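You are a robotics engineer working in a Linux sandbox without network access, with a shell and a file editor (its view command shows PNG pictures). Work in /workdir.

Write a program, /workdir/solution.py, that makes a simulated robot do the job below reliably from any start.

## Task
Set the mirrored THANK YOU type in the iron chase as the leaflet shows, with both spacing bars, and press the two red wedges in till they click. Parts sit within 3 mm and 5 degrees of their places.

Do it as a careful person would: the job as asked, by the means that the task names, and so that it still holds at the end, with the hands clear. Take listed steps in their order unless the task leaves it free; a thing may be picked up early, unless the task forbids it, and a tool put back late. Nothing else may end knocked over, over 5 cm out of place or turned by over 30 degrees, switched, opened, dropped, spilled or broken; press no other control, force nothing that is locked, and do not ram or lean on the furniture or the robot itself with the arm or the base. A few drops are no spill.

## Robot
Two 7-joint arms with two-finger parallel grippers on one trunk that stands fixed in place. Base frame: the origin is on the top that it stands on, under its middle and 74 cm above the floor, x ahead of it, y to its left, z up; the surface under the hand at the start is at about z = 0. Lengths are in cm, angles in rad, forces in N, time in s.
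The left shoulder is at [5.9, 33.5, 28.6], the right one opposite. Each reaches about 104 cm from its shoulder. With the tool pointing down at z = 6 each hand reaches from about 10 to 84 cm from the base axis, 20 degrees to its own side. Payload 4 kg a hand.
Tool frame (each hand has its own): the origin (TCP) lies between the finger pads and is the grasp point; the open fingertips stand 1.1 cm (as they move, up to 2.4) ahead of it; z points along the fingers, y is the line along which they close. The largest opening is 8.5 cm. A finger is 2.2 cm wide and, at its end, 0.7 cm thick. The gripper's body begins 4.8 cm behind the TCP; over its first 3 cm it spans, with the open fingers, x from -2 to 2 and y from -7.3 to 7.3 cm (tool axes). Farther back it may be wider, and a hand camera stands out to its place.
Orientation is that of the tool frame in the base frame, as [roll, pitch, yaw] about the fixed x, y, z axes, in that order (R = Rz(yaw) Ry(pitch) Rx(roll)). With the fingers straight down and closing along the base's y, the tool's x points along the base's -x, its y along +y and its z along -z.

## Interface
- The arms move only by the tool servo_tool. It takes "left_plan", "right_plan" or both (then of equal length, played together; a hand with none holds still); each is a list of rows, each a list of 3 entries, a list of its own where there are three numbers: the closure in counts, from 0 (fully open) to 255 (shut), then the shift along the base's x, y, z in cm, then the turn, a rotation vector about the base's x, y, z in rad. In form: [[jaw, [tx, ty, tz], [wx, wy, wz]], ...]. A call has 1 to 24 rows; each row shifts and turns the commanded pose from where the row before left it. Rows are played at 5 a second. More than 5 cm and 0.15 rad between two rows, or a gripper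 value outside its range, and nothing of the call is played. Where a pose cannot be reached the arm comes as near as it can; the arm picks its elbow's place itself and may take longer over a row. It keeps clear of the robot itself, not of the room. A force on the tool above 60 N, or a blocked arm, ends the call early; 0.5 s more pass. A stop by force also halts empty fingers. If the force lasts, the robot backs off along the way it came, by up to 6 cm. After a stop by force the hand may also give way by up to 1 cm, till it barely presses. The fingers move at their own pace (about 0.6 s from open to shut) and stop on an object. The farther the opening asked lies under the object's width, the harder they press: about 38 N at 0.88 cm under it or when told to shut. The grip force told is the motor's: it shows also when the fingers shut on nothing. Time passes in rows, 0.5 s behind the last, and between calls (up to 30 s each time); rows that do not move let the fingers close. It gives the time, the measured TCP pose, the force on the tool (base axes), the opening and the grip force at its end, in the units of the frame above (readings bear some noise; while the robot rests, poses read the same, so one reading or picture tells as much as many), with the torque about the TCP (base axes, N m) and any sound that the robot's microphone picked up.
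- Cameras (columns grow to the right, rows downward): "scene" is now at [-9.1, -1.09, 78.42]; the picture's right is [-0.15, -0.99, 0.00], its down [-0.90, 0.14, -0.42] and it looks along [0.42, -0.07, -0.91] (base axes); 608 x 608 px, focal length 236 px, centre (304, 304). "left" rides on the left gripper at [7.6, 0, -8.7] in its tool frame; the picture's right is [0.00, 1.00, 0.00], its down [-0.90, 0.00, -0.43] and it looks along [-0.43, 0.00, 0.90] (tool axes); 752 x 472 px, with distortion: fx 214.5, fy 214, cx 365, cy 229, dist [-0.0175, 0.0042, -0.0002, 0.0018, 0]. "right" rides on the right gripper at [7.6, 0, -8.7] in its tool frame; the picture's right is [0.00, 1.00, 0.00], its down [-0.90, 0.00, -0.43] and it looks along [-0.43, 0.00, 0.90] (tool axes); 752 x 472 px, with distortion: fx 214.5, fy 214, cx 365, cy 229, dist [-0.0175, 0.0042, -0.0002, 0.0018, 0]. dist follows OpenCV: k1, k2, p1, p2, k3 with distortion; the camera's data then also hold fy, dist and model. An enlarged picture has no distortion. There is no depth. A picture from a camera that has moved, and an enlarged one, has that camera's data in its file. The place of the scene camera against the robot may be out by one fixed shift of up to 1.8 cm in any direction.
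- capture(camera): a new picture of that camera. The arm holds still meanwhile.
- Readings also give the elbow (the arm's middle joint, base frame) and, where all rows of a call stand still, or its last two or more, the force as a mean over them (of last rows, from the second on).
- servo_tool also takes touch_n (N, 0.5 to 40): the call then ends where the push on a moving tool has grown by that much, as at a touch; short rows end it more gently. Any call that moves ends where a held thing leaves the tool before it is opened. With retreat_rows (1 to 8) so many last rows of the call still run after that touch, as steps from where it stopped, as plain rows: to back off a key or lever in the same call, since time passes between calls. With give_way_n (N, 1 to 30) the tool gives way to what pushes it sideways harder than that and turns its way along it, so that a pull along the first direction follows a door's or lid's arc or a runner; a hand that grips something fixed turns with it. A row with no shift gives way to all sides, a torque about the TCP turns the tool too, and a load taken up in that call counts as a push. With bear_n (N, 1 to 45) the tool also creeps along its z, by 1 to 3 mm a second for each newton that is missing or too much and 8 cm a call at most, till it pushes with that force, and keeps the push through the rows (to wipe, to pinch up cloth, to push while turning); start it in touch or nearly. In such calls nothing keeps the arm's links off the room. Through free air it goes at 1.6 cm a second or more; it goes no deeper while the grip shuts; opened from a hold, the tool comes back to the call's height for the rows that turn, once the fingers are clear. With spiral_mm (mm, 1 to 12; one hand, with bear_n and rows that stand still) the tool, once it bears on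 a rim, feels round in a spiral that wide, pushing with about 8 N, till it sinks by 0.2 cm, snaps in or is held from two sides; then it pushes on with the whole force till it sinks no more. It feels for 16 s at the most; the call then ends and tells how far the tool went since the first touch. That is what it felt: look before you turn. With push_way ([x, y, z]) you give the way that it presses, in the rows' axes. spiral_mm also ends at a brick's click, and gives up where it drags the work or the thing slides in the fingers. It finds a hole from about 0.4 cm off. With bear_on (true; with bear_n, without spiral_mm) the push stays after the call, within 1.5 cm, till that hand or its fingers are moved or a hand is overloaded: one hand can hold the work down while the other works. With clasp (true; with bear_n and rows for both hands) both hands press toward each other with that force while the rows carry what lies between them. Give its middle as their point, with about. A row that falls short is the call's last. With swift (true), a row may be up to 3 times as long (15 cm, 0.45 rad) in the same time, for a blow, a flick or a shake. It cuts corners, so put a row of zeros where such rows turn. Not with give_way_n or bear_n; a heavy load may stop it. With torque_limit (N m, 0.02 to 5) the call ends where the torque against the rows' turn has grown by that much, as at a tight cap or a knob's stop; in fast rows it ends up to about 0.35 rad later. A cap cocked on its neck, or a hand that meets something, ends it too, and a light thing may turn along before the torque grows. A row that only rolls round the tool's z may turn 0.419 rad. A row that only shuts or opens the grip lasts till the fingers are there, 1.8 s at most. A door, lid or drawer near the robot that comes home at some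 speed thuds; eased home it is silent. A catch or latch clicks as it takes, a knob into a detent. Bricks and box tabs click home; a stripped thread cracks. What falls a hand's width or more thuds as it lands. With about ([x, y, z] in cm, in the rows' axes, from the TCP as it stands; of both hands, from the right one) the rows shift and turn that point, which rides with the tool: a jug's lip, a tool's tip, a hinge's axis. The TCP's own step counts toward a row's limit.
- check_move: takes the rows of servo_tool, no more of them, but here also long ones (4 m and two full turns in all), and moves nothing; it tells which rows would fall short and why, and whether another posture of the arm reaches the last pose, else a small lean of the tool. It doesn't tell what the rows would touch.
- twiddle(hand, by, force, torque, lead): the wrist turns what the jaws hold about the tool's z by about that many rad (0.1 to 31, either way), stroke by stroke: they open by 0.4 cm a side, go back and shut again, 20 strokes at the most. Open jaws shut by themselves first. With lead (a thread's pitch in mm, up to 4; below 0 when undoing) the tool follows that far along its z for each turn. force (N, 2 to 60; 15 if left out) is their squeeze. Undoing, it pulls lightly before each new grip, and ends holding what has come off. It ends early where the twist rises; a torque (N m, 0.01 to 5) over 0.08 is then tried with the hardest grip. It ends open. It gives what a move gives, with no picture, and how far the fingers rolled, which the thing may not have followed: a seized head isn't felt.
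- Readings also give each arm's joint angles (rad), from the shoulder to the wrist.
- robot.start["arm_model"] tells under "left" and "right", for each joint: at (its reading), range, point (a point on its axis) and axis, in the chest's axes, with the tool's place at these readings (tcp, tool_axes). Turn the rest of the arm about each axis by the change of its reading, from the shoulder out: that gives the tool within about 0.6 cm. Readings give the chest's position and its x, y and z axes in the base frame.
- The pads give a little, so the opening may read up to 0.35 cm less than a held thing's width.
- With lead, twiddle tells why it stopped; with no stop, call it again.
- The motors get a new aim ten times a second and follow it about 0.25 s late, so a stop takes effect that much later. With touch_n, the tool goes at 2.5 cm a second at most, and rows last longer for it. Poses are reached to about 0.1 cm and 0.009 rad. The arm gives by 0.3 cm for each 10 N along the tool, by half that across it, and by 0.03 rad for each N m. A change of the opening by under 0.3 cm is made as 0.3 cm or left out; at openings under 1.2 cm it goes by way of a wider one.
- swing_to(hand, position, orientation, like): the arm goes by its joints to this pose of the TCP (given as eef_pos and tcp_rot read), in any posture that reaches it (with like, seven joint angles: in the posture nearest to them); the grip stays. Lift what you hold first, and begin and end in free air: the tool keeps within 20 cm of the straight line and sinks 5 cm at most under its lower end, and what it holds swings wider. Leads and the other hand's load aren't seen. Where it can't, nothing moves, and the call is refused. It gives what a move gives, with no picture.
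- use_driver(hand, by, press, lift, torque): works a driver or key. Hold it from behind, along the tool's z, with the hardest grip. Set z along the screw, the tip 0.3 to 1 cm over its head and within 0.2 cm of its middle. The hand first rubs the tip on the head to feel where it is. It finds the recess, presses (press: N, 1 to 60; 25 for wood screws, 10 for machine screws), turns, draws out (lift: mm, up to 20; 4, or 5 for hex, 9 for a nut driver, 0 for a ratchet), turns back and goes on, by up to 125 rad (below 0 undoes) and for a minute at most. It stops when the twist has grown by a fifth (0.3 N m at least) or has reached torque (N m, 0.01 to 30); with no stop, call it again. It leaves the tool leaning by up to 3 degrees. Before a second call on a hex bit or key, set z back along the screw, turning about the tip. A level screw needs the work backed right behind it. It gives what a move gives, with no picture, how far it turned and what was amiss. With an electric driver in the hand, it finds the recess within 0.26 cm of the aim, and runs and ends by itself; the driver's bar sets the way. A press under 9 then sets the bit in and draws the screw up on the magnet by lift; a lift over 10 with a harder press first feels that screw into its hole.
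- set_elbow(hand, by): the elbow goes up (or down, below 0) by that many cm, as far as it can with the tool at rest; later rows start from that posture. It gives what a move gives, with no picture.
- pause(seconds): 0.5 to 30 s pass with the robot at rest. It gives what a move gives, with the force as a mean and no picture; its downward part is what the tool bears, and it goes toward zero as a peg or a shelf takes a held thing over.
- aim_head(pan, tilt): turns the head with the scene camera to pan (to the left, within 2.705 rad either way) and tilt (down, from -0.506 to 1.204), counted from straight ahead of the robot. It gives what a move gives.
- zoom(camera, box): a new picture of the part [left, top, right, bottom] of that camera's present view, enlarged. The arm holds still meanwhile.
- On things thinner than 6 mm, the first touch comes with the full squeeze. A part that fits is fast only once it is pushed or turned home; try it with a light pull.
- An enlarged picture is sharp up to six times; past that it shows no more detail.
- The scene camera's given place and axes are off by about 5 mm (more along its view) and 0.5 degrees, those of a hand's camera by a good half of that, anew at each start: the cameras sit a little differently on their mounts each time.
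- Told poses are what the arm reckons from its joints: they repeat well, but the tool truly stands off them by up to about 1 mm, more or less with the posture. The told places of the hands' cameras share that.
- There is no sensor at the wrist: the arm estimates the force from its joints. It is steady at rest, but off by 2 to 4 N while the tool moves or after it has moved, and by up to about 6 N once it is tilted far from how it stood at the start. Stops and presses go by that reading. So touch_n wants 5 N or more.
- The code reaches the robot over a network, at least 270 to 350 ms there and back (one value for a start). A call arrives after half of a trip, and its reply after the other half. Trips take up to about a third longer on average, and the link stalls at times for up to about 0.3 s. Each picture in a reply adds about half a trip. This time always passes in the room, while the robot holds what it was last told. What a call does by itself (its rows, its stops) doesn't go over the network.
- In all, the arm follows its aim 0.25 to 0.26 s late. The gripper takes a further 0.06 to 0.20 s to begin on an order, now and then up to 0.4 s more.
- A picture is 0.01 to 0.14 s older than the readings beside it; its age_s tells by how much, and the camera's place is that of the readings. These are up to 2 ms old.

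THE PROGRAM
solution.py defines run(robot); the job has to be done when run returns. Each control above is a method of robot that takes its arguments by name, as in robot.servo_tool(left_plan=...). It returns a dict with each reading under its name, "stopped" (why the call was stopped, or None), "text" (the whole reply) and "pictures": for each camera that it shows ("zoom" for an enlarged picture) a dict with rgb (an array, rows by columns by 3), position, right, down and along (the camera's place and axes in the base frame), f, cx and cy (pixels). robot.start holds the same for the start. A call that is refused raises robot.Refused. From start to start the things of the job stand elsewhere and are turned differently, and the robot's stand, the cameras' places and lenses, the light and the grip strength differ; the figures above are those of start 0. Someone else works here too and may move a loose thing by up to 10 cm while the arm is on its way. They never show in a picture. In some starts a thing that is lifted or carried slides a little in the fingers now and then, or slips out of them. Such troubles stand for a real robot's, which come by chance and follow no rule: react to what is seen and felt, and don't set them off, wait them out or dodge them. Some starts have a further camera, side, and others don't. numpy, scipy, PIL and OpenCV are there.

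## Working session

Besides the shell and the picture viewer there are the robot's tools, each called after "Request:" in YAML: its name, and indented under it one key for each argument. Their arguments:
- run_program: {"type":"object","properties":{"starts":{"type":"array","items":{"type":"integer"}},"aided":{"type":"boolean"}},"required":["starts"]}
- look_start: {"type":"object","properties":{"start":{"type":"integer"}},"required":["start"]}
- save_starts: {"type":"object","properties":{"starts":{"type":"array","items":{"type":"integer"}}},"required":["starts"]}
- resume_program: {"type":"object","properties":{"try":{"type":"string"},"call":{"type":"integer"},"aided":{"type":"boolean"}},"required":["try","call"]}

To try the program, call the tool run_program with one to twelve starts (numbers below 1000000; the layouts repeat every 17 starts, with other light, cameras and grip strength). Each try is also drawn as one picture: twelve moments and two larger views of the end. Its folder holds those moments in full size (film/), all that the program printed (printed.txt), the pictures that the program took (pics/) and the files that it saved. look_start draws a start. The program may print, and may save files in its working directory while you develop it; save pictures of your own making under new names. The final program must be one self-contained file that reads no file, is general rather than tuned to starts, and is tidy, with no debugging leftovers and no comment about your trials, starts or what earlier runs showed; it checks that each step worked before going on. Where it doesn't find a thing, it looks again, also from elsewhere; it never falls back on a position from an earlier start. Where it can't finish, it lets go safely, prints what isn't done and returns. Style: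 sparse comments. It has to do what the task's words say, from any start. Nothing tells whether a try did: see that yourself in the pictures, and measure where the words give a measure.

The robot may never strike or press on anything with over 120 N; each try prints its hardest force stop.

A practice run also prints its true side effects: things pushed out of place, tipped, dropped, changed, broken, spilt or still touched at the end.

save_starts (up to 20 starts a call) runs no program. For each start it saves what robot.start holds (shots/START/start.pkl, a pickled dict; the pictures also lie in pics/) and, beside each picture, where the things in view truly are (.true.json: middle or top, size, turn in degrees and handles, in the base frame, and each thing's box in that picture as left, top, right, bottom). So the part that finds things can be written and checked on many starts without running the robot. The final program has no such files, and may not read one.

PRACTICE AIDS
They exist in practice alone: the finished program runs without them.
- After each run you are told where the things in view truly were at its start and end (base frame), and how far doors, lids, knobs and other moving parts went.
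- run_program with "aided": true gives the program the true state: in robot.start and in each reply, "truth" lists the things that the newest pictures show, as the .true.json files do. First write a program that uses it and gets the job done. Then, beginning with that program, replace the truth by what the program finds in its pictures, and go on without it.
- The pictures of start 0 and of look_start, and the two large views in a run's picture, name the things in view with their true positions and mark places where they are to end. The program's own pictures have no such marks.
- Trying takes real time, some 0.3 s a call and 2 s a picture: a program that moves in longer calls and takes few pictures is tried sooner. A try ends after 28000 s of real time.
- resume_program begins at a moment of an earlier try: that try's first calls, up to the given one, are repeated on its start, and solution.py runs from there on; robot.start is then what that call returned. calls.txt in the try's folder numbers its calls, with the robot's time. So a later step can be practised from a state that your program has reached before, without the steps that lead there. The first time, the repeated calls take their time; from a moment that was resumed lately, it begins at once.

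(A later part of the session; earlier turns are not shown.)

View /workdir/t.png

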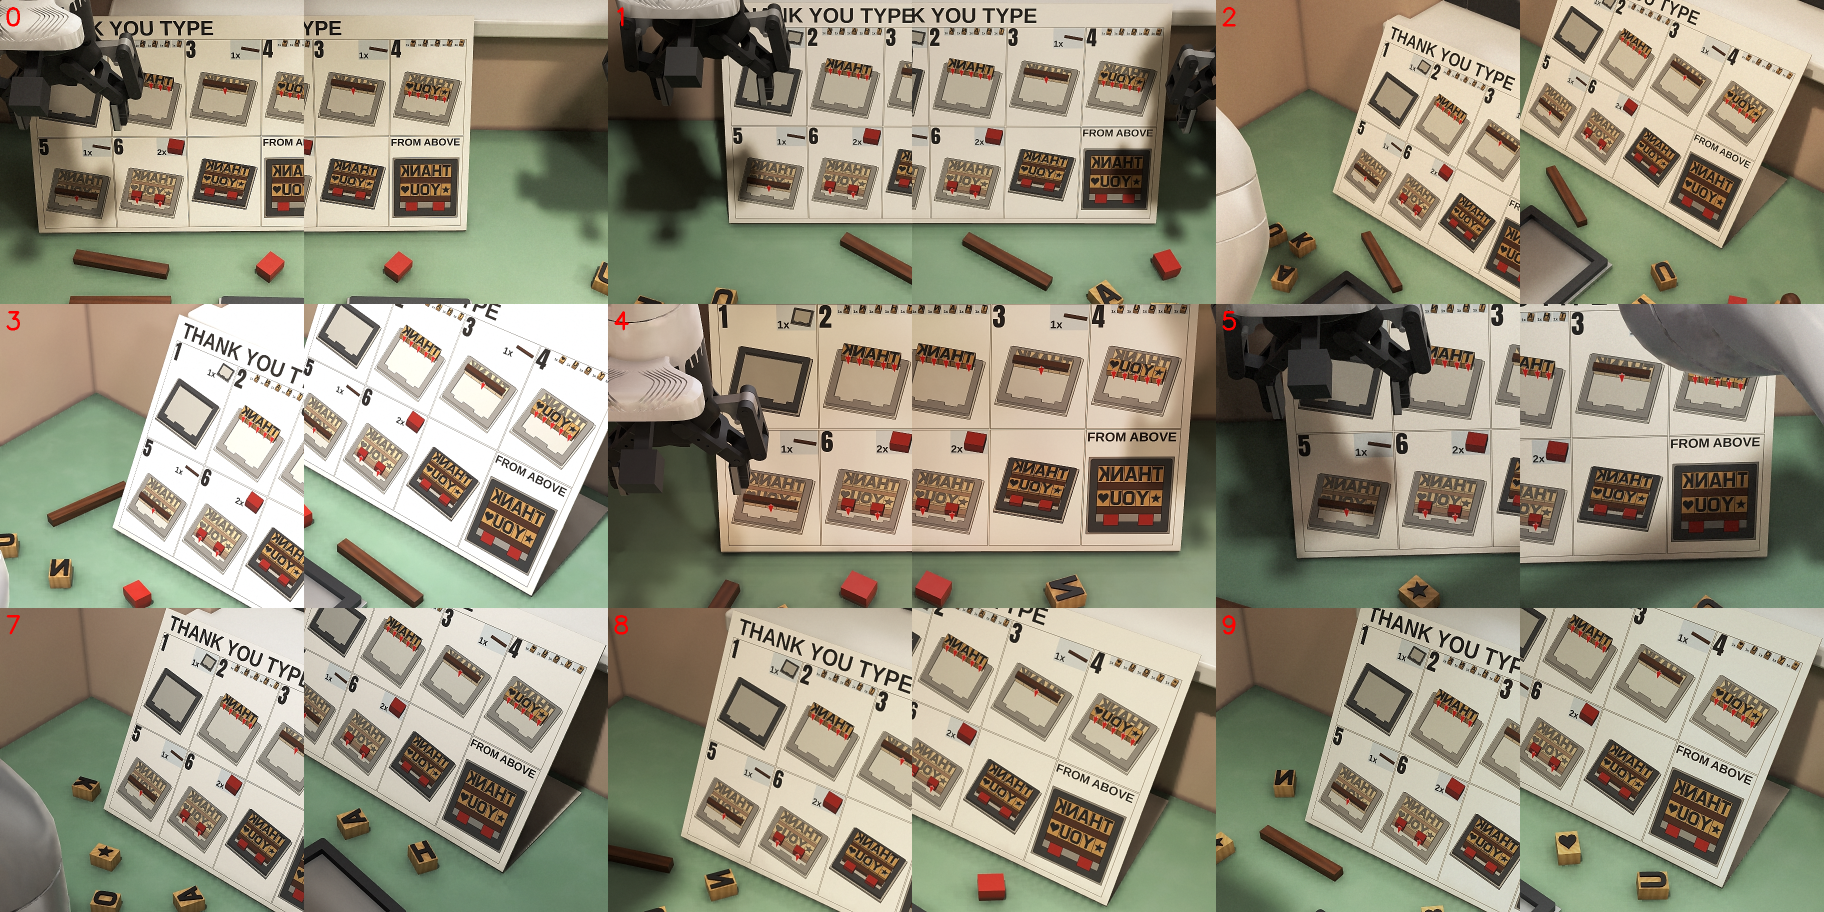

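View /workdir/t2.png

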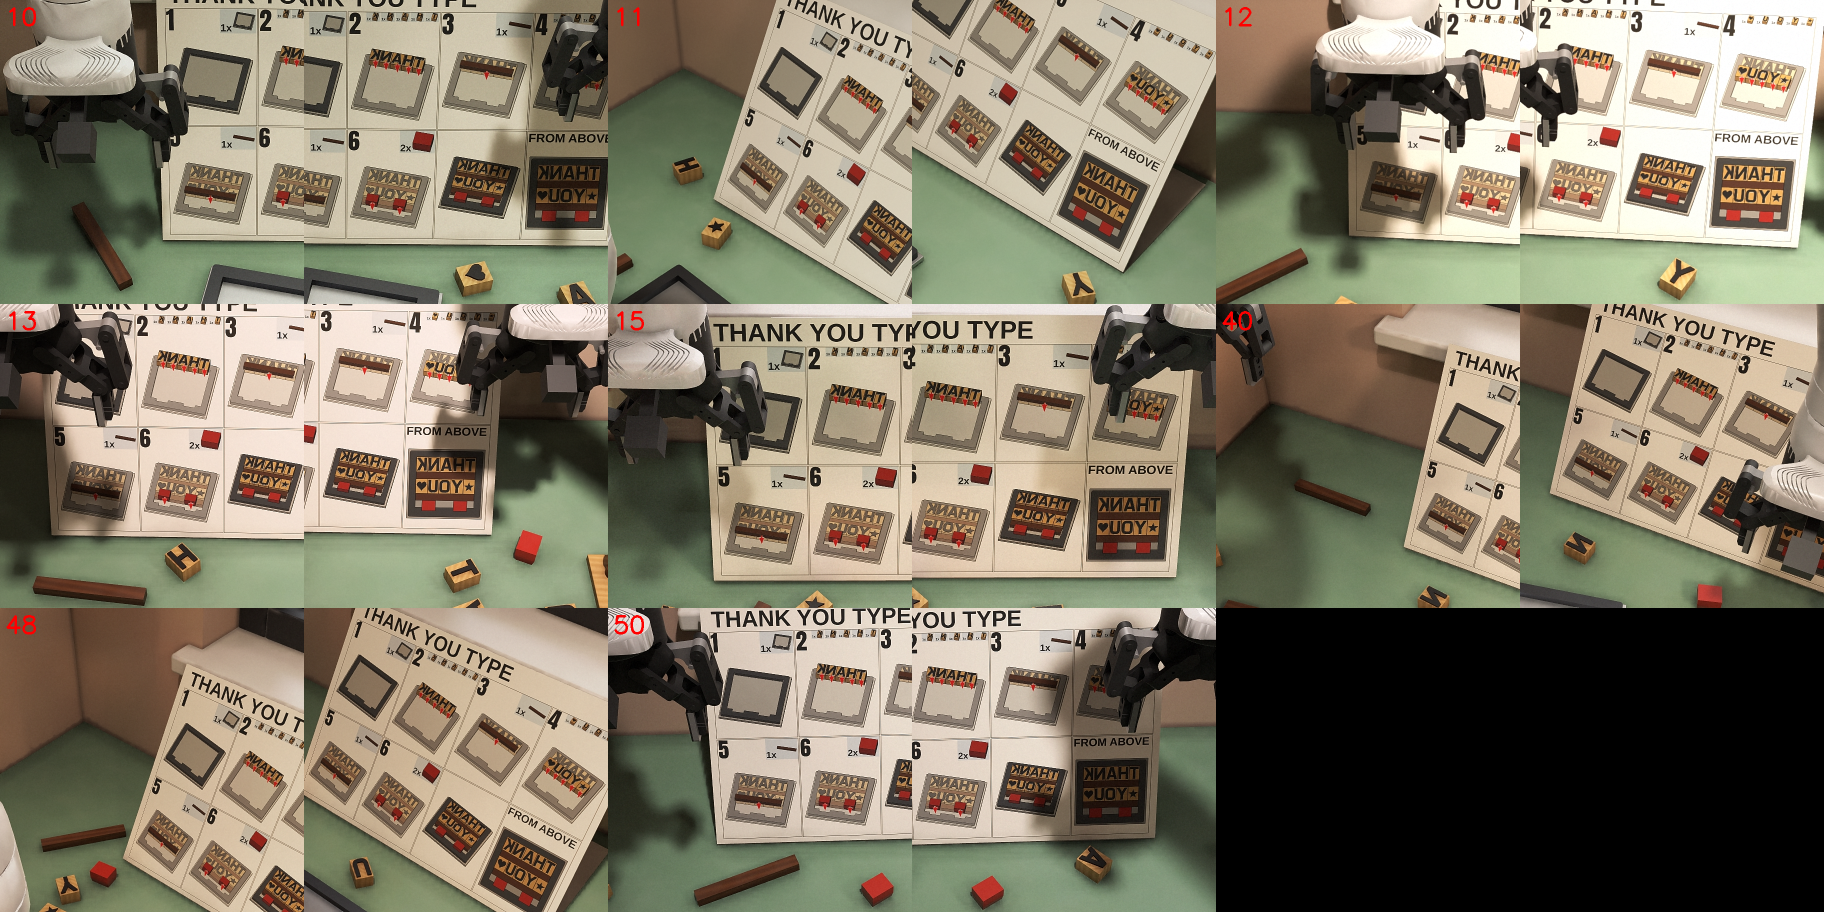

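```bash
cd /workdir && cat src/a_base.py src/b_shapes.py src/c_vision.py
```

```text
"""Set the mirrored THANK YOU type in the iron chase and lock it with the two wedges.

Lengths are in cm and angles in rad. Poses are 4 x 4 matrices.
"""
import contextlib
import copy
import functools
import itertools
import math
import re

import cv2
import numpy as np
from numpy.lib.stride_tricks import sliding_window_view
from scipy.ndimage import gaussian_filter1d
from scipy.optimize import least_squares
from scipy.spatial.transform import Rotation

UP = np.array([0.0, 0.0, 1.0])


# ---------------------------------------------------------------- geometry

def turn(vector):
    return cv2.Rodrigues(np.array(vector, float))[0]


def rotvec(matrix):
    return Rotation.from_matrix(matrix).as_rotvec()


def pose(place=(0, 0, 0), axes=None, yaw=0.0):
    result = np.eye(4)
    result[:3, :3] = turn(UP * yaw) if axes is None else axes
    result[:3, 3] = place
    return result


def offset(six):
    return pose(six[:3], turn(six[3:6]))


def shifted(frame, by):
    return pose(frame[:3, 3] + by, frame[:3, :3])


def inverse(frame):
    return pose(-frame[:3, :3].T @ frame[:3, 3], frame[:3, :3].T)


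def carry(frame, points):
    return np.asarray(points, float) @ frame[:3, :3].T + frame[:3, 3]


def heading(frame):
    return math.atan2(frame[1, 0], frame[0, 0])


def slant(frame):
    return math.acos(min(1.0, abs(frame[2, 2])))


def twist(first, second):
    return float(np.linalg.norm(rotvec(first[:3, :3] @ second[:3, :3].T)))


def wrap(angle):
    return (angle + math.pi) % math.tau - math.pi


def gap(first, second):
    return float(np.linalg.norm(first[:2, 3] - second[:2, 3]))


def on_level(point, eye, z):
    """Where the sight line through a point meets a level."""
    return eye + (point - eye) * (z - eye[2]) / (point[..., 2:] - eye[2])


def rectangle(width, depth):
    return np.array([[-1, -1], [1, -1], [1, 1], [-1, 1]]) * [width / 2, depth / 2]


def box(xs, ys, zs):
    return np.array(list(itertools.product(xs, ys, zs)), float)


def lifted(points, z):
    points = np.asarray(points, float)
    return np.concatenate([points, np.full(points.shape[:-1] + (1,), z)], -1)


# ---------------------------------------------------------------- the things

# Each kind of edge has a tone (a mix of log colours) that rises toward its inside.
WARM, GLYPH, IRON, CREASE = range(4)
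TONES = np.float32([[1, -0.5, -0.5], [-1.4, 0.5, 0.5], [0, -1, 0], [0.34, 0.33, 0.33]])
EDGE_FLOOR = np.float32([0.015, 0.025, 0.03, 0.02])
EDGE_WEIGHT = np.float32([1.0, 1.0, 1.0, 0.4])
MOUNT_SLACK = np.array([0.1, 0.1, 0.1, 0.002, 0.002, 0.002])
ON_TABLE = np.array([1, 1, 1e-3, 1e-4, 1e-4, 0.2])
ROUGH = np.array([1, 1, 0.5, 0.015, 0.015, 0.2])
ASKEW = np.array([1, 1, 1, 0.3, 0.3, 0.3])

FLOOR, RIM = 0.8, 1.8
INNER_X, HEAD_Y, TONGUE_Y, NOTCH_Y = 6.53, 6.29, -5.48, -6.28
NOTCH_X = (1.97, 5.03)
BLOCK_DEPTH, SHOULDER, TYPE_HIGH = 3.4, 2.05, 2.3


class Prism:
    """Upright walls over closed outlines that have their material on the left; a taper thins the foot in x and y."""

    def __init__(self, outlines, low, high, kind, spacing, walls=True, trim=0.06, taper=None):
        self.outlines = [np.array(o, float) for o in outlines]
        self.low, self.high, self.kind, self.walls, self.taper = low, high, kind, walls, taper
        points, ways = [], []
        for outline in self.outlines:
            for a, b in zip(outline, np.roll(outline, -1, 0)):
                length = np.linalg.norm(b - a)
                count = max(1, round((length - 2 * trim) / spacing))
                along = trim + (np.arange(count) + 0.5) / count * (length - 2 * trim)
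                points += [a + (b - a) * s / length for s in along]
                ways += [(b - a) / length] * count
        self.points, self.ways = np.array(points), np.array(ways)
        self.cover = np.zeros((360, 360), np.uint8)
        cv2.fillPoly(self.cover, [np.int32(o * 20 + 180.5) for o in self.outlines], 1)
        self.cover = cv2.erode(self.cover, np.ones((3, 3), np.uint8))

    def hides(self, points, eye):
        share = (self.high - points[:, 2:]) / (eye[2] - points[:, 2:])
        index = np.clip((points[:, :2] + share * (eye - points)[:, :2]) * 20 + 180.5, 0, 359).astype(int)
        return (share[:, 0] > 1e-6) & (self.cover[index[:, 1], index[:, 0]] > 0)

    def edges(self, eye):
        sight = eye[:2] - self.points
        facing = (sight[:, 0] * self.ways[:, 1] - sight[:, 1] * self.ways[:, 0]) / (eye[2] - self.high)
        points = lifted(self.points, self.high)
        points[facing > 0, 2] = self.low
        if self.taper:
            foot = facing > np.abs(self.ways[:, ::-1]) @ self.taper / self.low
            points[foot] = lifted(self.points[foot] * (1 - self.taper / self.points.max(0)), 0)
        ways, kinds = lifted(self.ways, 0), np.full(len(points), self.kind)
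        crease = (facing * (self.high - self.low) > 0.25) & self.walls
        return (np.r_[points, lifted(self.points[crease], self.high)], np.r_[ways, ways[crease]],
                np.r_[kinds, np.full(crease.sum(), CREASE)])


class Shape:
    def __init__(self, name, size, prisms, symmetry=1, least_seen=0.6):
        self.name, self.size, self.prisms = name, np.array(size), prisms
        self.symmetry, self.least_seen = symmetry, least_seen
        self.height, self.neighbours, self.upright = size[2], [], self
        self.radius = math.hypot(size[0], size[1]) / 2
        self.corners = box((-size[0] / 2, size[0] / 2), (-size[1] / 2, size[1] / 2), (0, size[2]))

    def edges(self, eye):
        points, ways, kinds = (np.concatenate(part) for part in zip(*(p.edges(eye) for p in self.prisms)))
        keep = ~np.any([p.hides(points, eye) for p in self.prisms], 0)
        for other, into in self.neighbours:
            keep &= ~other.covers(carry(into, points), carry(into, eye))
        return points[keep], ways[keep], kinds[keep]

    def covers(self, points, eye):
        """Which points lie against this shape or behind it."""
        if self.prisms[0].kind == IRON:
            return self.prisms[0].hides(points, eye)
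        body = self.size * [0.5, 0.5, 0] + [0.12, 0.12, self.prisms[0].high + 0.05]
        limits = (np.array([body * [-1, -1, 0] - UP, body])[:, None] - points) / (eye - points + 1e-9)
        behind = np.maximum(limits.min(0).max(1), 0) < limits.max(0).min(1)
        return behind | self.prisms[-1].hides(points, eye)

    def among(self, frame, others):
        """This shape at a pose where other (shape, pose) pairs hide some of its edges."""
        nested = copy.copy(self)
        nested.neighbours = [(other, inverse(place) @ frame) for other, place in others]
        return nested

    def hull(self, margin=0.0):
        return self.corners + margin * np.sign(self.corners) * [1, 1, 0]

    def tumbled(self):
        """The plain boxes that this part shows when it lies on a side or on its face. Rolls about x bring it up."""
        width, depth, height = *self.size[:2], self.prisms[0].high
        sizes = [(width, height, depth), (depth, height, width), (depth, width, self.height)]
        boxes = [Shape(self.name, size, [Prism([rectangle(*size[:2])], 0, size[2], WARM, 0.16)], 2)
                 for size in (sizes if width < 4 else sizes[:1])]
        for plain in boxes:
            plain.upright = self
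        return boxes


def chase_shape():
    near, far = NOTCH_X
    side = [(INNER_X, HEAD_Y), (INNER_X, TONGUE_Y), (far, TONGUE_Y), (far, NOTCH_Y), (near, NOTCH_Y), (near, TONGUE_Y)]
    opening = side + [(-x, y) for x, y in side[::-1]]
    iron = Prism([rectangle(16.0, 15.4), opening], FLOOR, RIM, IRON, 0.25, trim=0.15)
    return Shape("chase", (16.8, 16.2, RIM), [iron], least_seen=0.25)


def mirrored(half):
    return half + [(-x, y) for x, y in half[::-1] if x]


def spun(half):
    return half + [(-x, -y) for x, y in half]


def bowl(x, y, radius):
    return [(x - radius * (1 - math.sin(a)), y + radius * (1 - math.cos(a))) for a in np.linspace(0, math.pi / 2, 5)]


def ring(x, y, radius):
    lower = bowl(x, -y, radius)
    return mirrored(lower + [(u, -v) for u, v in lower[::-1]])


def block_shape(name, width, *outlines, symmetry=1):
    body = Prism([rectangle(width, BLOCK_DEPTH)], 0, SHOULDER, WARM, 0.16)
    face = Prism(outlines, SHOULDER, TYPE_HIGH, GLYPH, 0.14, walls=False)
    return Shape(name, (width, BLOCK_DEPTH, TYPE_HIGH), [body, face], symmetry)


CHASE = chase_shape()
BLOCKS = {shape.name: shape for shape in (
    block_shape("T", 2.36, mirrored([(0.3, -1.5), (0.3, 0.9), (1.01, 0.9), (1.01, 1.5)])),
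    block_shape("H", 2.61, mirrored([(0.53, -0.3), (0.53, -1.5), (1.13, -1.5), (1.13, 1.5), (0.53, 1.5), (0.53, 0.3)]),
                symmetry=2),
    block_shape("A", 2.81, mirrored([(0.48, -0.96), (0.63, -1.5), (1.24, -1.5), (0.41, 1.5)]),
                [(0, 0.73), (0.33, -0.45), (-0.33, -0.45)]),
    block_shape("N", 2.69, spun([(0.57, 0.38), (0.57, -1.5), (1.17, -1.5), (1.17, 1.5), (0.55, 1.5)]), symmetry=2),
    block_shape("K", 2.46, [(1.07, -1.5), (1.07, 1.5), (0.47, 1.5), (0.47, 0.27), (-0.44, 1.5), (-1.1, 1.5),
                            (-0.3, 0.28), (-1.1, -1.5), (-0.47, -1.5), (0.11, -0.3), (0.47, -0.79), (0.47, -1.5)]),
    block_shape("star", 2.5, [(r * math.sin(a), r * math.cos(a) - 0.1) for r, a in
                              zip(itertools.cycle((1.13, 0.48)), -np.arange(10) * math.pi / 5)]),
    block_shape("Y", 2.76, mirrored([(0.3, -1.5), (0.3, -0.2), (1.25, 1.5), (0.59, 1.5), (0, 0.5)])),
    block_shape("O", 2.63, ring(1.15, 1.5, 0.84), ring(0.55, 0.9, 0.24)[::-1], symmetry=2),
    block_shape("U", 2.44, mirrored(bowl(1.05, -1.5, 0.84) + [(1.05, 1.5), (0.45, 1.5)] + bowl(0.45, -0.9, 0.24)[::-1])),
    block_shape("heart", 2.6, mirrored([(0, -1.12), (0.2, -0.81), (0.94, 0), (1.08, 0.42), (0.94, 0.85),
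                                         (0.57, 1.05), (0.22, 0.95), (0, 0.69)])),
)}
BAR = Shape("bar", (12.93, 1.6, 1.3), [Prism([rectangle(12.93, 1.6)], 0, 1.3, WARM, 0.2)], 2)
WEDGE = Shape("wedge", (3.0, 2.4, 2.2), [Prism([rectangle(3.0, 2.4)], 0.9, 2.2, WARM, 0.12, taper=(0.1, 0.2))], 2)

# ---------------------------------------------------------------- pictures

class Picture:
    def __init__(self, data):
        self.rgb = data["rgb"].astype(np.float32)
        axes = Rotation.from_matrix(np.stack([data[k] for k in ("right", "down", "along")], 1))
        self.camera = self.told = pose(data["position"], axes.as_matrix())
        self.focal = data["f"]
        self.centre = np.array([data["cx"], data["cy"]]) - 0.5
        self.size = np.array(self.rgb.shape[1::-1])
        self.hidden = np.zeros(self.rgb.shape[:2], np.uint8)

    @property
    def eye(self):
        return self.camera[:3, 3]

    def project(self, points, camera=None):
        local = carry(inverse(self.camera if camera is None else camera), points)
        return local[..., :2] / np.maximum(local[..., 2:], 1e-3) * self.focal + self.centre

    def scale(self, point):
        return self.focal / np.linalg.norm(point - self.eye)

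    def sample(self, pixels, image=None):
        pixels = np.clip(pixels, -9, 9999).astype(np.float32)
        return cv2.remap(self.rgb if image is None else image, pixels, None, cv2.INTER_LINEAR,
                         borderMode=cv2.BORDER_REPLICATE)

    def hide(self, solids):
        cover = np.zeros_like(self.hidden)
        for corners in solids:
            pixels = np.clip(self.project(corners), -3e4, 3e4).astype(np.int32)
            cv2.fillConvexPoly(cover, cv2.convexHull(pixels), 1)
        self.hidden = self.hidden | cv2.dilate(cover, np.ones((5, 5), np.uint8))

    def shows(self, pixels, border=4):
        inside = np.all((pixels >= border) & (pixels < self.size - border), -1)
        index = np.clip(pixels, 0, self.size - 1).astype(int)
        return inside & (self.hidden[index[..., 1], index[..., 0]] == 0)

    def holds(self, points):
        pixels = self.project(points)
        return bool(np.all((pixels >= 0) & (pixels < self.size)))

    def plan_view(self, plane, half, cell):
        """Resample the square round a plane's origin as seen from straight above it."""
        steps = np.arange(-half, half + 1) * cell
        pixels = self.project(carry(plane, lifted(np.stack(np.meshgrid(steps, steps), -1), 0)))
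        blur = 0.4 * cell * self.scale(plane[:3, 3])
        source = cv2.GaussianBlur(self.rgb, (0, 0), blur) if blur > 0.6 else self.rgb
        return self.sample(pixels, source), pixels


def tones(rgb):
    return np.log(rgb + 12) @ TONES.T


def coarse_match(picture, shapes, guess, reach, swing, cell=0.1):
    """Slide and turn each shape's outline over the picture. Gives (score, shape, pose), best first."""
    level = shapes[0].height
    plane = guess @ pose((0, 0, level))
    slide = int(math.ceil(reach / cell))
    half = slide + int((max(s.radius for s in shapes) + 2.5) / cell)
    view, pixels = picture.plan_view(plane, half, cell)
    seen = picture.shows(pixels)
    tone = cv2.GaussianBlur(tones(view), (0, 0), 0.8)
    slope = np.stack([cv2.Sobel(tone, -1, 1, 0), cv2.Sobel(tone, -1, 0, 1)], -1) / 8
    slope /= np.linalg.norm(slope, axis=-1, keepdims=True) + EDGE_FLOOR[:, None]
    angles = np.arange(24) * math.tau / 24
    fit = np.einsum("yxkd,db->kbyx", slope, np.float32([np.cos(angles), np.sin(angles)]))
    fit[CREASE] = np.abs(fit[CREASE])
    fit = np.where(seen, np.maximum(fit, 0) ** 2, np.float32(0.2)).astype(np.float32)
    windows = sliding_window_view(fit, (2 * slide + 1,) * 2, (2, 3))
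    eye = carry(inverse(guess), picture.eye)
    found = []
    for shape in shapes:
        span = min(swing, math.pi / shape.symmetry)
        count = 2 * int(math.ceil(span * shape.radius / (1.6 * cell))) + 1
        best = (-1.0, shape, guess)
        for yaw in np.linspace(-span, span, count):
            frame = pose(yaw=yaw)
            points, tangents, kinds = shape.edges(carry(inverse(frame), eye))
            if len(points) < 8:
                continue
            keep = np.linspace(0, len(points) - 1, min(len(points), 110)).astype(int)
            ends = carry(frame, [points[keep], points[keep] + 0.01 * tangents[keep]])
            flat = eye[:2] + (ends[..., :2] - eye[:2]) * (eye[2] - level) / (eye[2] - ends[..., 2:])
            way = flat[1] - flat[0]
            bins = np.rint(np.arctan2(way[:, 0], -way[:, 1]) * 24 / math.tau).astype(int) % 24
            at = np.clip(np.rint(flat[0] / cell).astype(int) + half - slide, 0, 2 * (half - slide))
            score = np.tensordot(EDGE_WEIGHT[kinds[keep]], windows[kinds[keep], bins, at[:, 1], at[:, 0]], 1)
            score /= EDGE_WEIGHT[kinds[keep]].sum()
            row, column = np.unravel_index(score.argmax(), score.shape)
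            if score[row, column] > best[0]:
                place = ((column - slide) * cell, (row - slide) * cell, 0)
                best = (float(score[row, column]), shape, guess @ pose(place, yaw=yaw))
        found.append(best)
    return sorted(found, key=lambda item: -item[0])


def trace_edges(picture, shape, frame, reach):
    """Look for each model edge point along its normal in the picture."""
    points, tangents, kinds = shape.edges(carry(inverse(frame), picture.eye))
    pixels = picture.project(carry(frame, points))
    keep = picture.shows(pixels)
    if keep.sum() < 8:
        return None
    points, tangents, kinds, pixels = points[keep], tangents[keep], kinds[keep], pixels[keep]
    way = picture.project(carry(frame, points + 0.01 * tangents)) - pixels
    way /= np.linalg.norm(way, axis=1, keepdims=True) + 1e-9
    inward = way[:, ::-1] * [1, -1]
    steps = np.arange(-int(2 * reach) - 6, int(2 * reach) + 7) / 2
    lines = pixels[:, None] + steps[:, None] * inward[:, None]
    spread = np.clip(0.03 * picture.scale(frame[:3, 3]), 0.5, 2.5)
    profile = np.mean([picture.sample(lines + k * spread * way[:, None]) for k in (-1, -0.5, 0, 0.5, 1)], 0)
    strength = np.linalg.norm(gaussian_filter1d(profile, 1.6, 1, order=1), axis=2)
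    strength /= np.sqrt(profile.mean((1, 2))[:, None] + 10)
    rise = gaussian_filter1d(tones(profile), 3.0, 1, order=1)[np.arange(len(kinds)), :, kinds]
    gate = np.where(kinds[:, None] == CREASE, 1, np.clip(rise / 0.008, 0, 1))
    peak = (strength >= np.roll(strength, 1, 1)) & (strength > np.roll(strength, -1, 1))
    merit = np.sqrt(strength) * gate * peak * np.exp(-0.5 * (steps / reach) ** 2) * (np.abs(steps) <= reach)
    best, rows = np.clip(merit.argmax(1), 1, len(steps) - 2), np.arange(len(kinds))
    before, top, after = (strength[rows, best + k] for k in (-1, 0, 1))
    shift = steps[best] + 0.25 * (before - after) / np.minimum(before - 2 * top + after, -1e-6)
    hit = (merit[rows, best] > 0) & (top * gate[rows, best] > 0.07)
    washed_out = profile[..., :2].min((1, 2)) > 235
    return dict(points=points[hit], pixels=(pixels + shift[:, None] * inward)[hit], normals=inward[hit],
                kinds=kinds[hit], tried=kinds[hit | ~washed_out])


def edge_errors(picture, frame, edges, camera=None):
    return np.sum((picture.project(carry(frame, edges["points"]), camera) - edges["pixels"]) * edges["normals"], 1)


class Sighting:
    def __init__(self, shape, frame, support, picture, edges):
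        self.shape, self.pose, self.support, self.picture, self.edges = shape, frame, support, picture, edges


def fine_fit(picture, shape, guess, slack, start=None, first=0.16):
    """Fit a pose to the picture's edges; slack is how far it may stray from the guess, in six axes."""
    scale = picture.scale(guess[:3, 3])
    change = np.zeros(6)
    if start is not None:
        lead = inverse(guess) @ start
        change = np.r_[lead[:3, 3], rotvec(lead[:3, :3])]
    for reach in (first, 0.6 * first, 0.06, 0.04):
        reach = max(reach * scale, 1.6)
        edges = trace_edges(picture, shape, guess @ offset(change), reach)
        if edges is None or len(edges["points"]) < 8:
            return Sighting(shape, guess, 0.0, picture, None)
        for _ in range(4):
            errors = edge_errors(picture, guess @ offset(change), edges)
            slopes = np.stack([edge_errors(picture, guess @ offset(change + 1e-4 * e), edges) - errors
                               for e in np.eye(6)], 1) / 1e-4
            weights = EDGE_WEIGHT[edges["kinds"]] / (1 + (errors / (0.3 * reach)) ** 2) / max(1, 0.3 * reach) ** 2
            stiffness = 1 / np.square(slack)
            change -= np.linalg.solve(slopes.T * weights @ slopes + np.diag(stiffness),
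                                      slopes.T @ (weights * errors) + stiffness * change)
    frame = guess @ offset(change)
    close = np.abs(edge_errors(picture, frame, edges)) < max(0.9, 0.022 * scale)
    support = EDGE_WEIGHT[edges["kinds"][close]].sum() / EDGE_WEIGHT[edges["tried"]].sum()
    total = len(shape.edges(carry(inverse(frame), picture.eye))[0])
    support *= min(1.0, len(edges["tried"]) / (shape.least_seen * total))
    return Sighting(shape, frame, float(support), picture, edges)


def fit_mount(sightings, mount):
    """Find how a hand camera sits on its mount from several sightings of one thing at rest."""
    first = sightings[0].pose
    rest = pose([*first[:2, 3], 0], yaw=heading(first))

    def errors(x):
        frame = rest @ offset([x[6], x[7], x[8], 0, 0, x[9]])
        parts = [edge_errors(s.picture, frame, s.edges, s.picture.told @ offset(x[:6])) for s in sightings]
        soft = np.concatenate(parts)
        soft = np.sign(soft) * np.sqrt(np.log1p(soft ** 2) + 0.01 * np.abs(soft))
        return np.r_[soft, x[:6] / MOUNT_SLACK, x[8] / 0.005]

    x = least_squares(errors, np.r_[mount, np.zeros(4)], x_scale=np.r_[MOUNT_SLACK, 0.1, 0.1, 0.1, 0.01]).x
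    return x[:6], rest @ offset([x[6], x[7], x[8], 0, 0, x[9]])


def locate(picture, shape, guess, reach, swing=0.12, slack=ON_TABLE, first=0.16):
    """Find a shape within some reach of where it is expected, trying other heights and leans if need be."""
    cell = 0.1 if shape.radius < 4 else 0.15
    leads = [sign * slack[k] * np.eye(6)[k] for k in (2, 3, 4) if slack[k] > 0.1 for sign in (-1, 1)]
    best = fine_fit(picture, shape, guess, slack, None, 0.1)
    for lead in [np.zeros(6)] + leads:
        if best.support >= 0.85:
            break
        start = coarse_match(picture, [shape], guess @ offset(lead), reach, swing, cell)[0][2]
        fit = fine_fit(picture, shape, guess, slack, start, first)
        if fit.support > best.support + 0.06:
            best = fit
    return best


def colours(sighting, points):
    return sighting.picture.sample(sighting.picture.project(carry(sighting.pose, points))[None])[0]


def has_its_colour(sighting):
    shape = sighting.shape
    grid = np.linspace(-0.4, 0.4, 7)
    top = colours(sighting, box(grid, grid, (1,)) * shape.size)
    redness = np.median(np.log(top + 12) @ [1, -1.5, 0.5])
    low, high = {BAR: (0.08, 0.55), WEDGE: (0.12, 9)}.get(shape.upright, (-9, 0.5))
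    return low < redness < high and (shape is shape.upright or np.percentile(tones(top)[:, WARM], 10) > 0.08)


def identify(picture, place, reach=1.5, slack=ON_TABLE):
    """The part that stands near a place, as far as the picture tells."""
    guess = pose(place)
    options = (coarse_match(picture, list(BLOCKS.values()), guess, reach, math.pi)[:3]
               + coarse_match(picture, [WEDGE], guess, reach, math.pi)
               + coarse_match(picture, [BAR], guess, 6.5, math.pi, 0.2))
    fits = [fine_fit(picture, shape, frame, slack, first=0.25 if shape is BAR else 0.16)
            for score, shape, frame in options if score > 0.3]
    log("    id", place[:2], [(o[1].name, round(o[0], 2)) for o in options], [(s.shape.name, round(s.support, 2)) for s in fits], level=2)  #DBG
    return max(filter(has_its_colour, fits), key=lambda s: s.support, default=None)


def warm_spots(picture, place, reach, known):
    """Where there is something of wood or red near a place, apart from the known (shape, pose) pairs."""
    picture = copy.copy(picture)
    picture.hide([carry(frame, shape.corners) for shape, frame in known])
    plane, half = pose([*place[:2], 2.5]), int(reach / 0.25)
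    view, pixels = picture.plan_view(plane, half, 0.25)
    warm = cv2.GaussianBlur(np.clip(4 * tones(view)[..., WARM] - 0.5, 0, 1) * picture.shows(pixels), (0, 0), 4)
    tops = (warm >= cv2.dilate(warm, np.ones((13, 13), np.uint8))) & (warm > 0.15)
    return carry(plane, lifted(np.argwhere(tops)[:, ::-1] - half, 0) * 0.25)


def find_fallen(picture, shape, place, levels):
    """A part near a place that may lean, or stand or lie at one of some levels."""
    reach, cell = (6.5, 0.2) if shape is BAR else (2.0, 0.12)
    leans = [pose(axes=turn(angle * np.array([math.cos(way), math.sin(way), 0])))
             for angle, count in ((0, 1), (0.35, 6), (0.7, 12)) for way in np.arange(count) * math.tau / count]
    guesses = [pose([*place[:2], shape.height + 0.9]) @ lean @ pose(-UP * shape.height) for lean in leans]
    options = sorted((coarse_match(picture, [shape], g, reach, math.pi, cell)[0] for g in guesses), key=lambda o: -o[0])
    fits = [fine_fit(picture, shape, fine_fit(picture, shape, frame, ASKEW, first=0.25).pose, ASKEW)
            for score, _, frame in options[:8] if score > 0.3]
    for body, level in itertools.product([shape] + shape.tumbled, levels):
        guess = pose([*on_level(place, picture.eye, level + body.height)[:2], level])
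        fits.append(fine_fit(picture, body, coarse_match(picture, [body], guess, reach, math.pi, cell)[0][2], ON_TABLE))
    log("    fallen", place[:2], [(s.shape.size.tolist() if s.shape is not shape else ps(s.pose), round(s.support, 2)) for s in sorted(fits, key=lambda s: -s.support)[:3]], level=2)  #DBG
    fits = [s for s in fits if has_its_colour(s) and carry(s.pose, s.shape.corners)[:, 2].min() > -0.5]
    return max(fits, key=lambda s: s.support - 0.2 * slant(s.pose), default=None)


def find_chase(picture, place, shape=CHASE, reach=3.0):
    score, _, frame = coarse_match(picture, [shape], pose(place), reach, math.pi, 0.25)[0]
    log("    chase?", place[:2], score, level=2)  #DBG
    if score < 0.3:
        return None
    return max((locate(picture, shape, frame @ pose(yaw=k * math.pi / 2), 0.8, 0.03, ROUGH, 0.3) for k in range(4)),
               key=lambda s: s.support)
```

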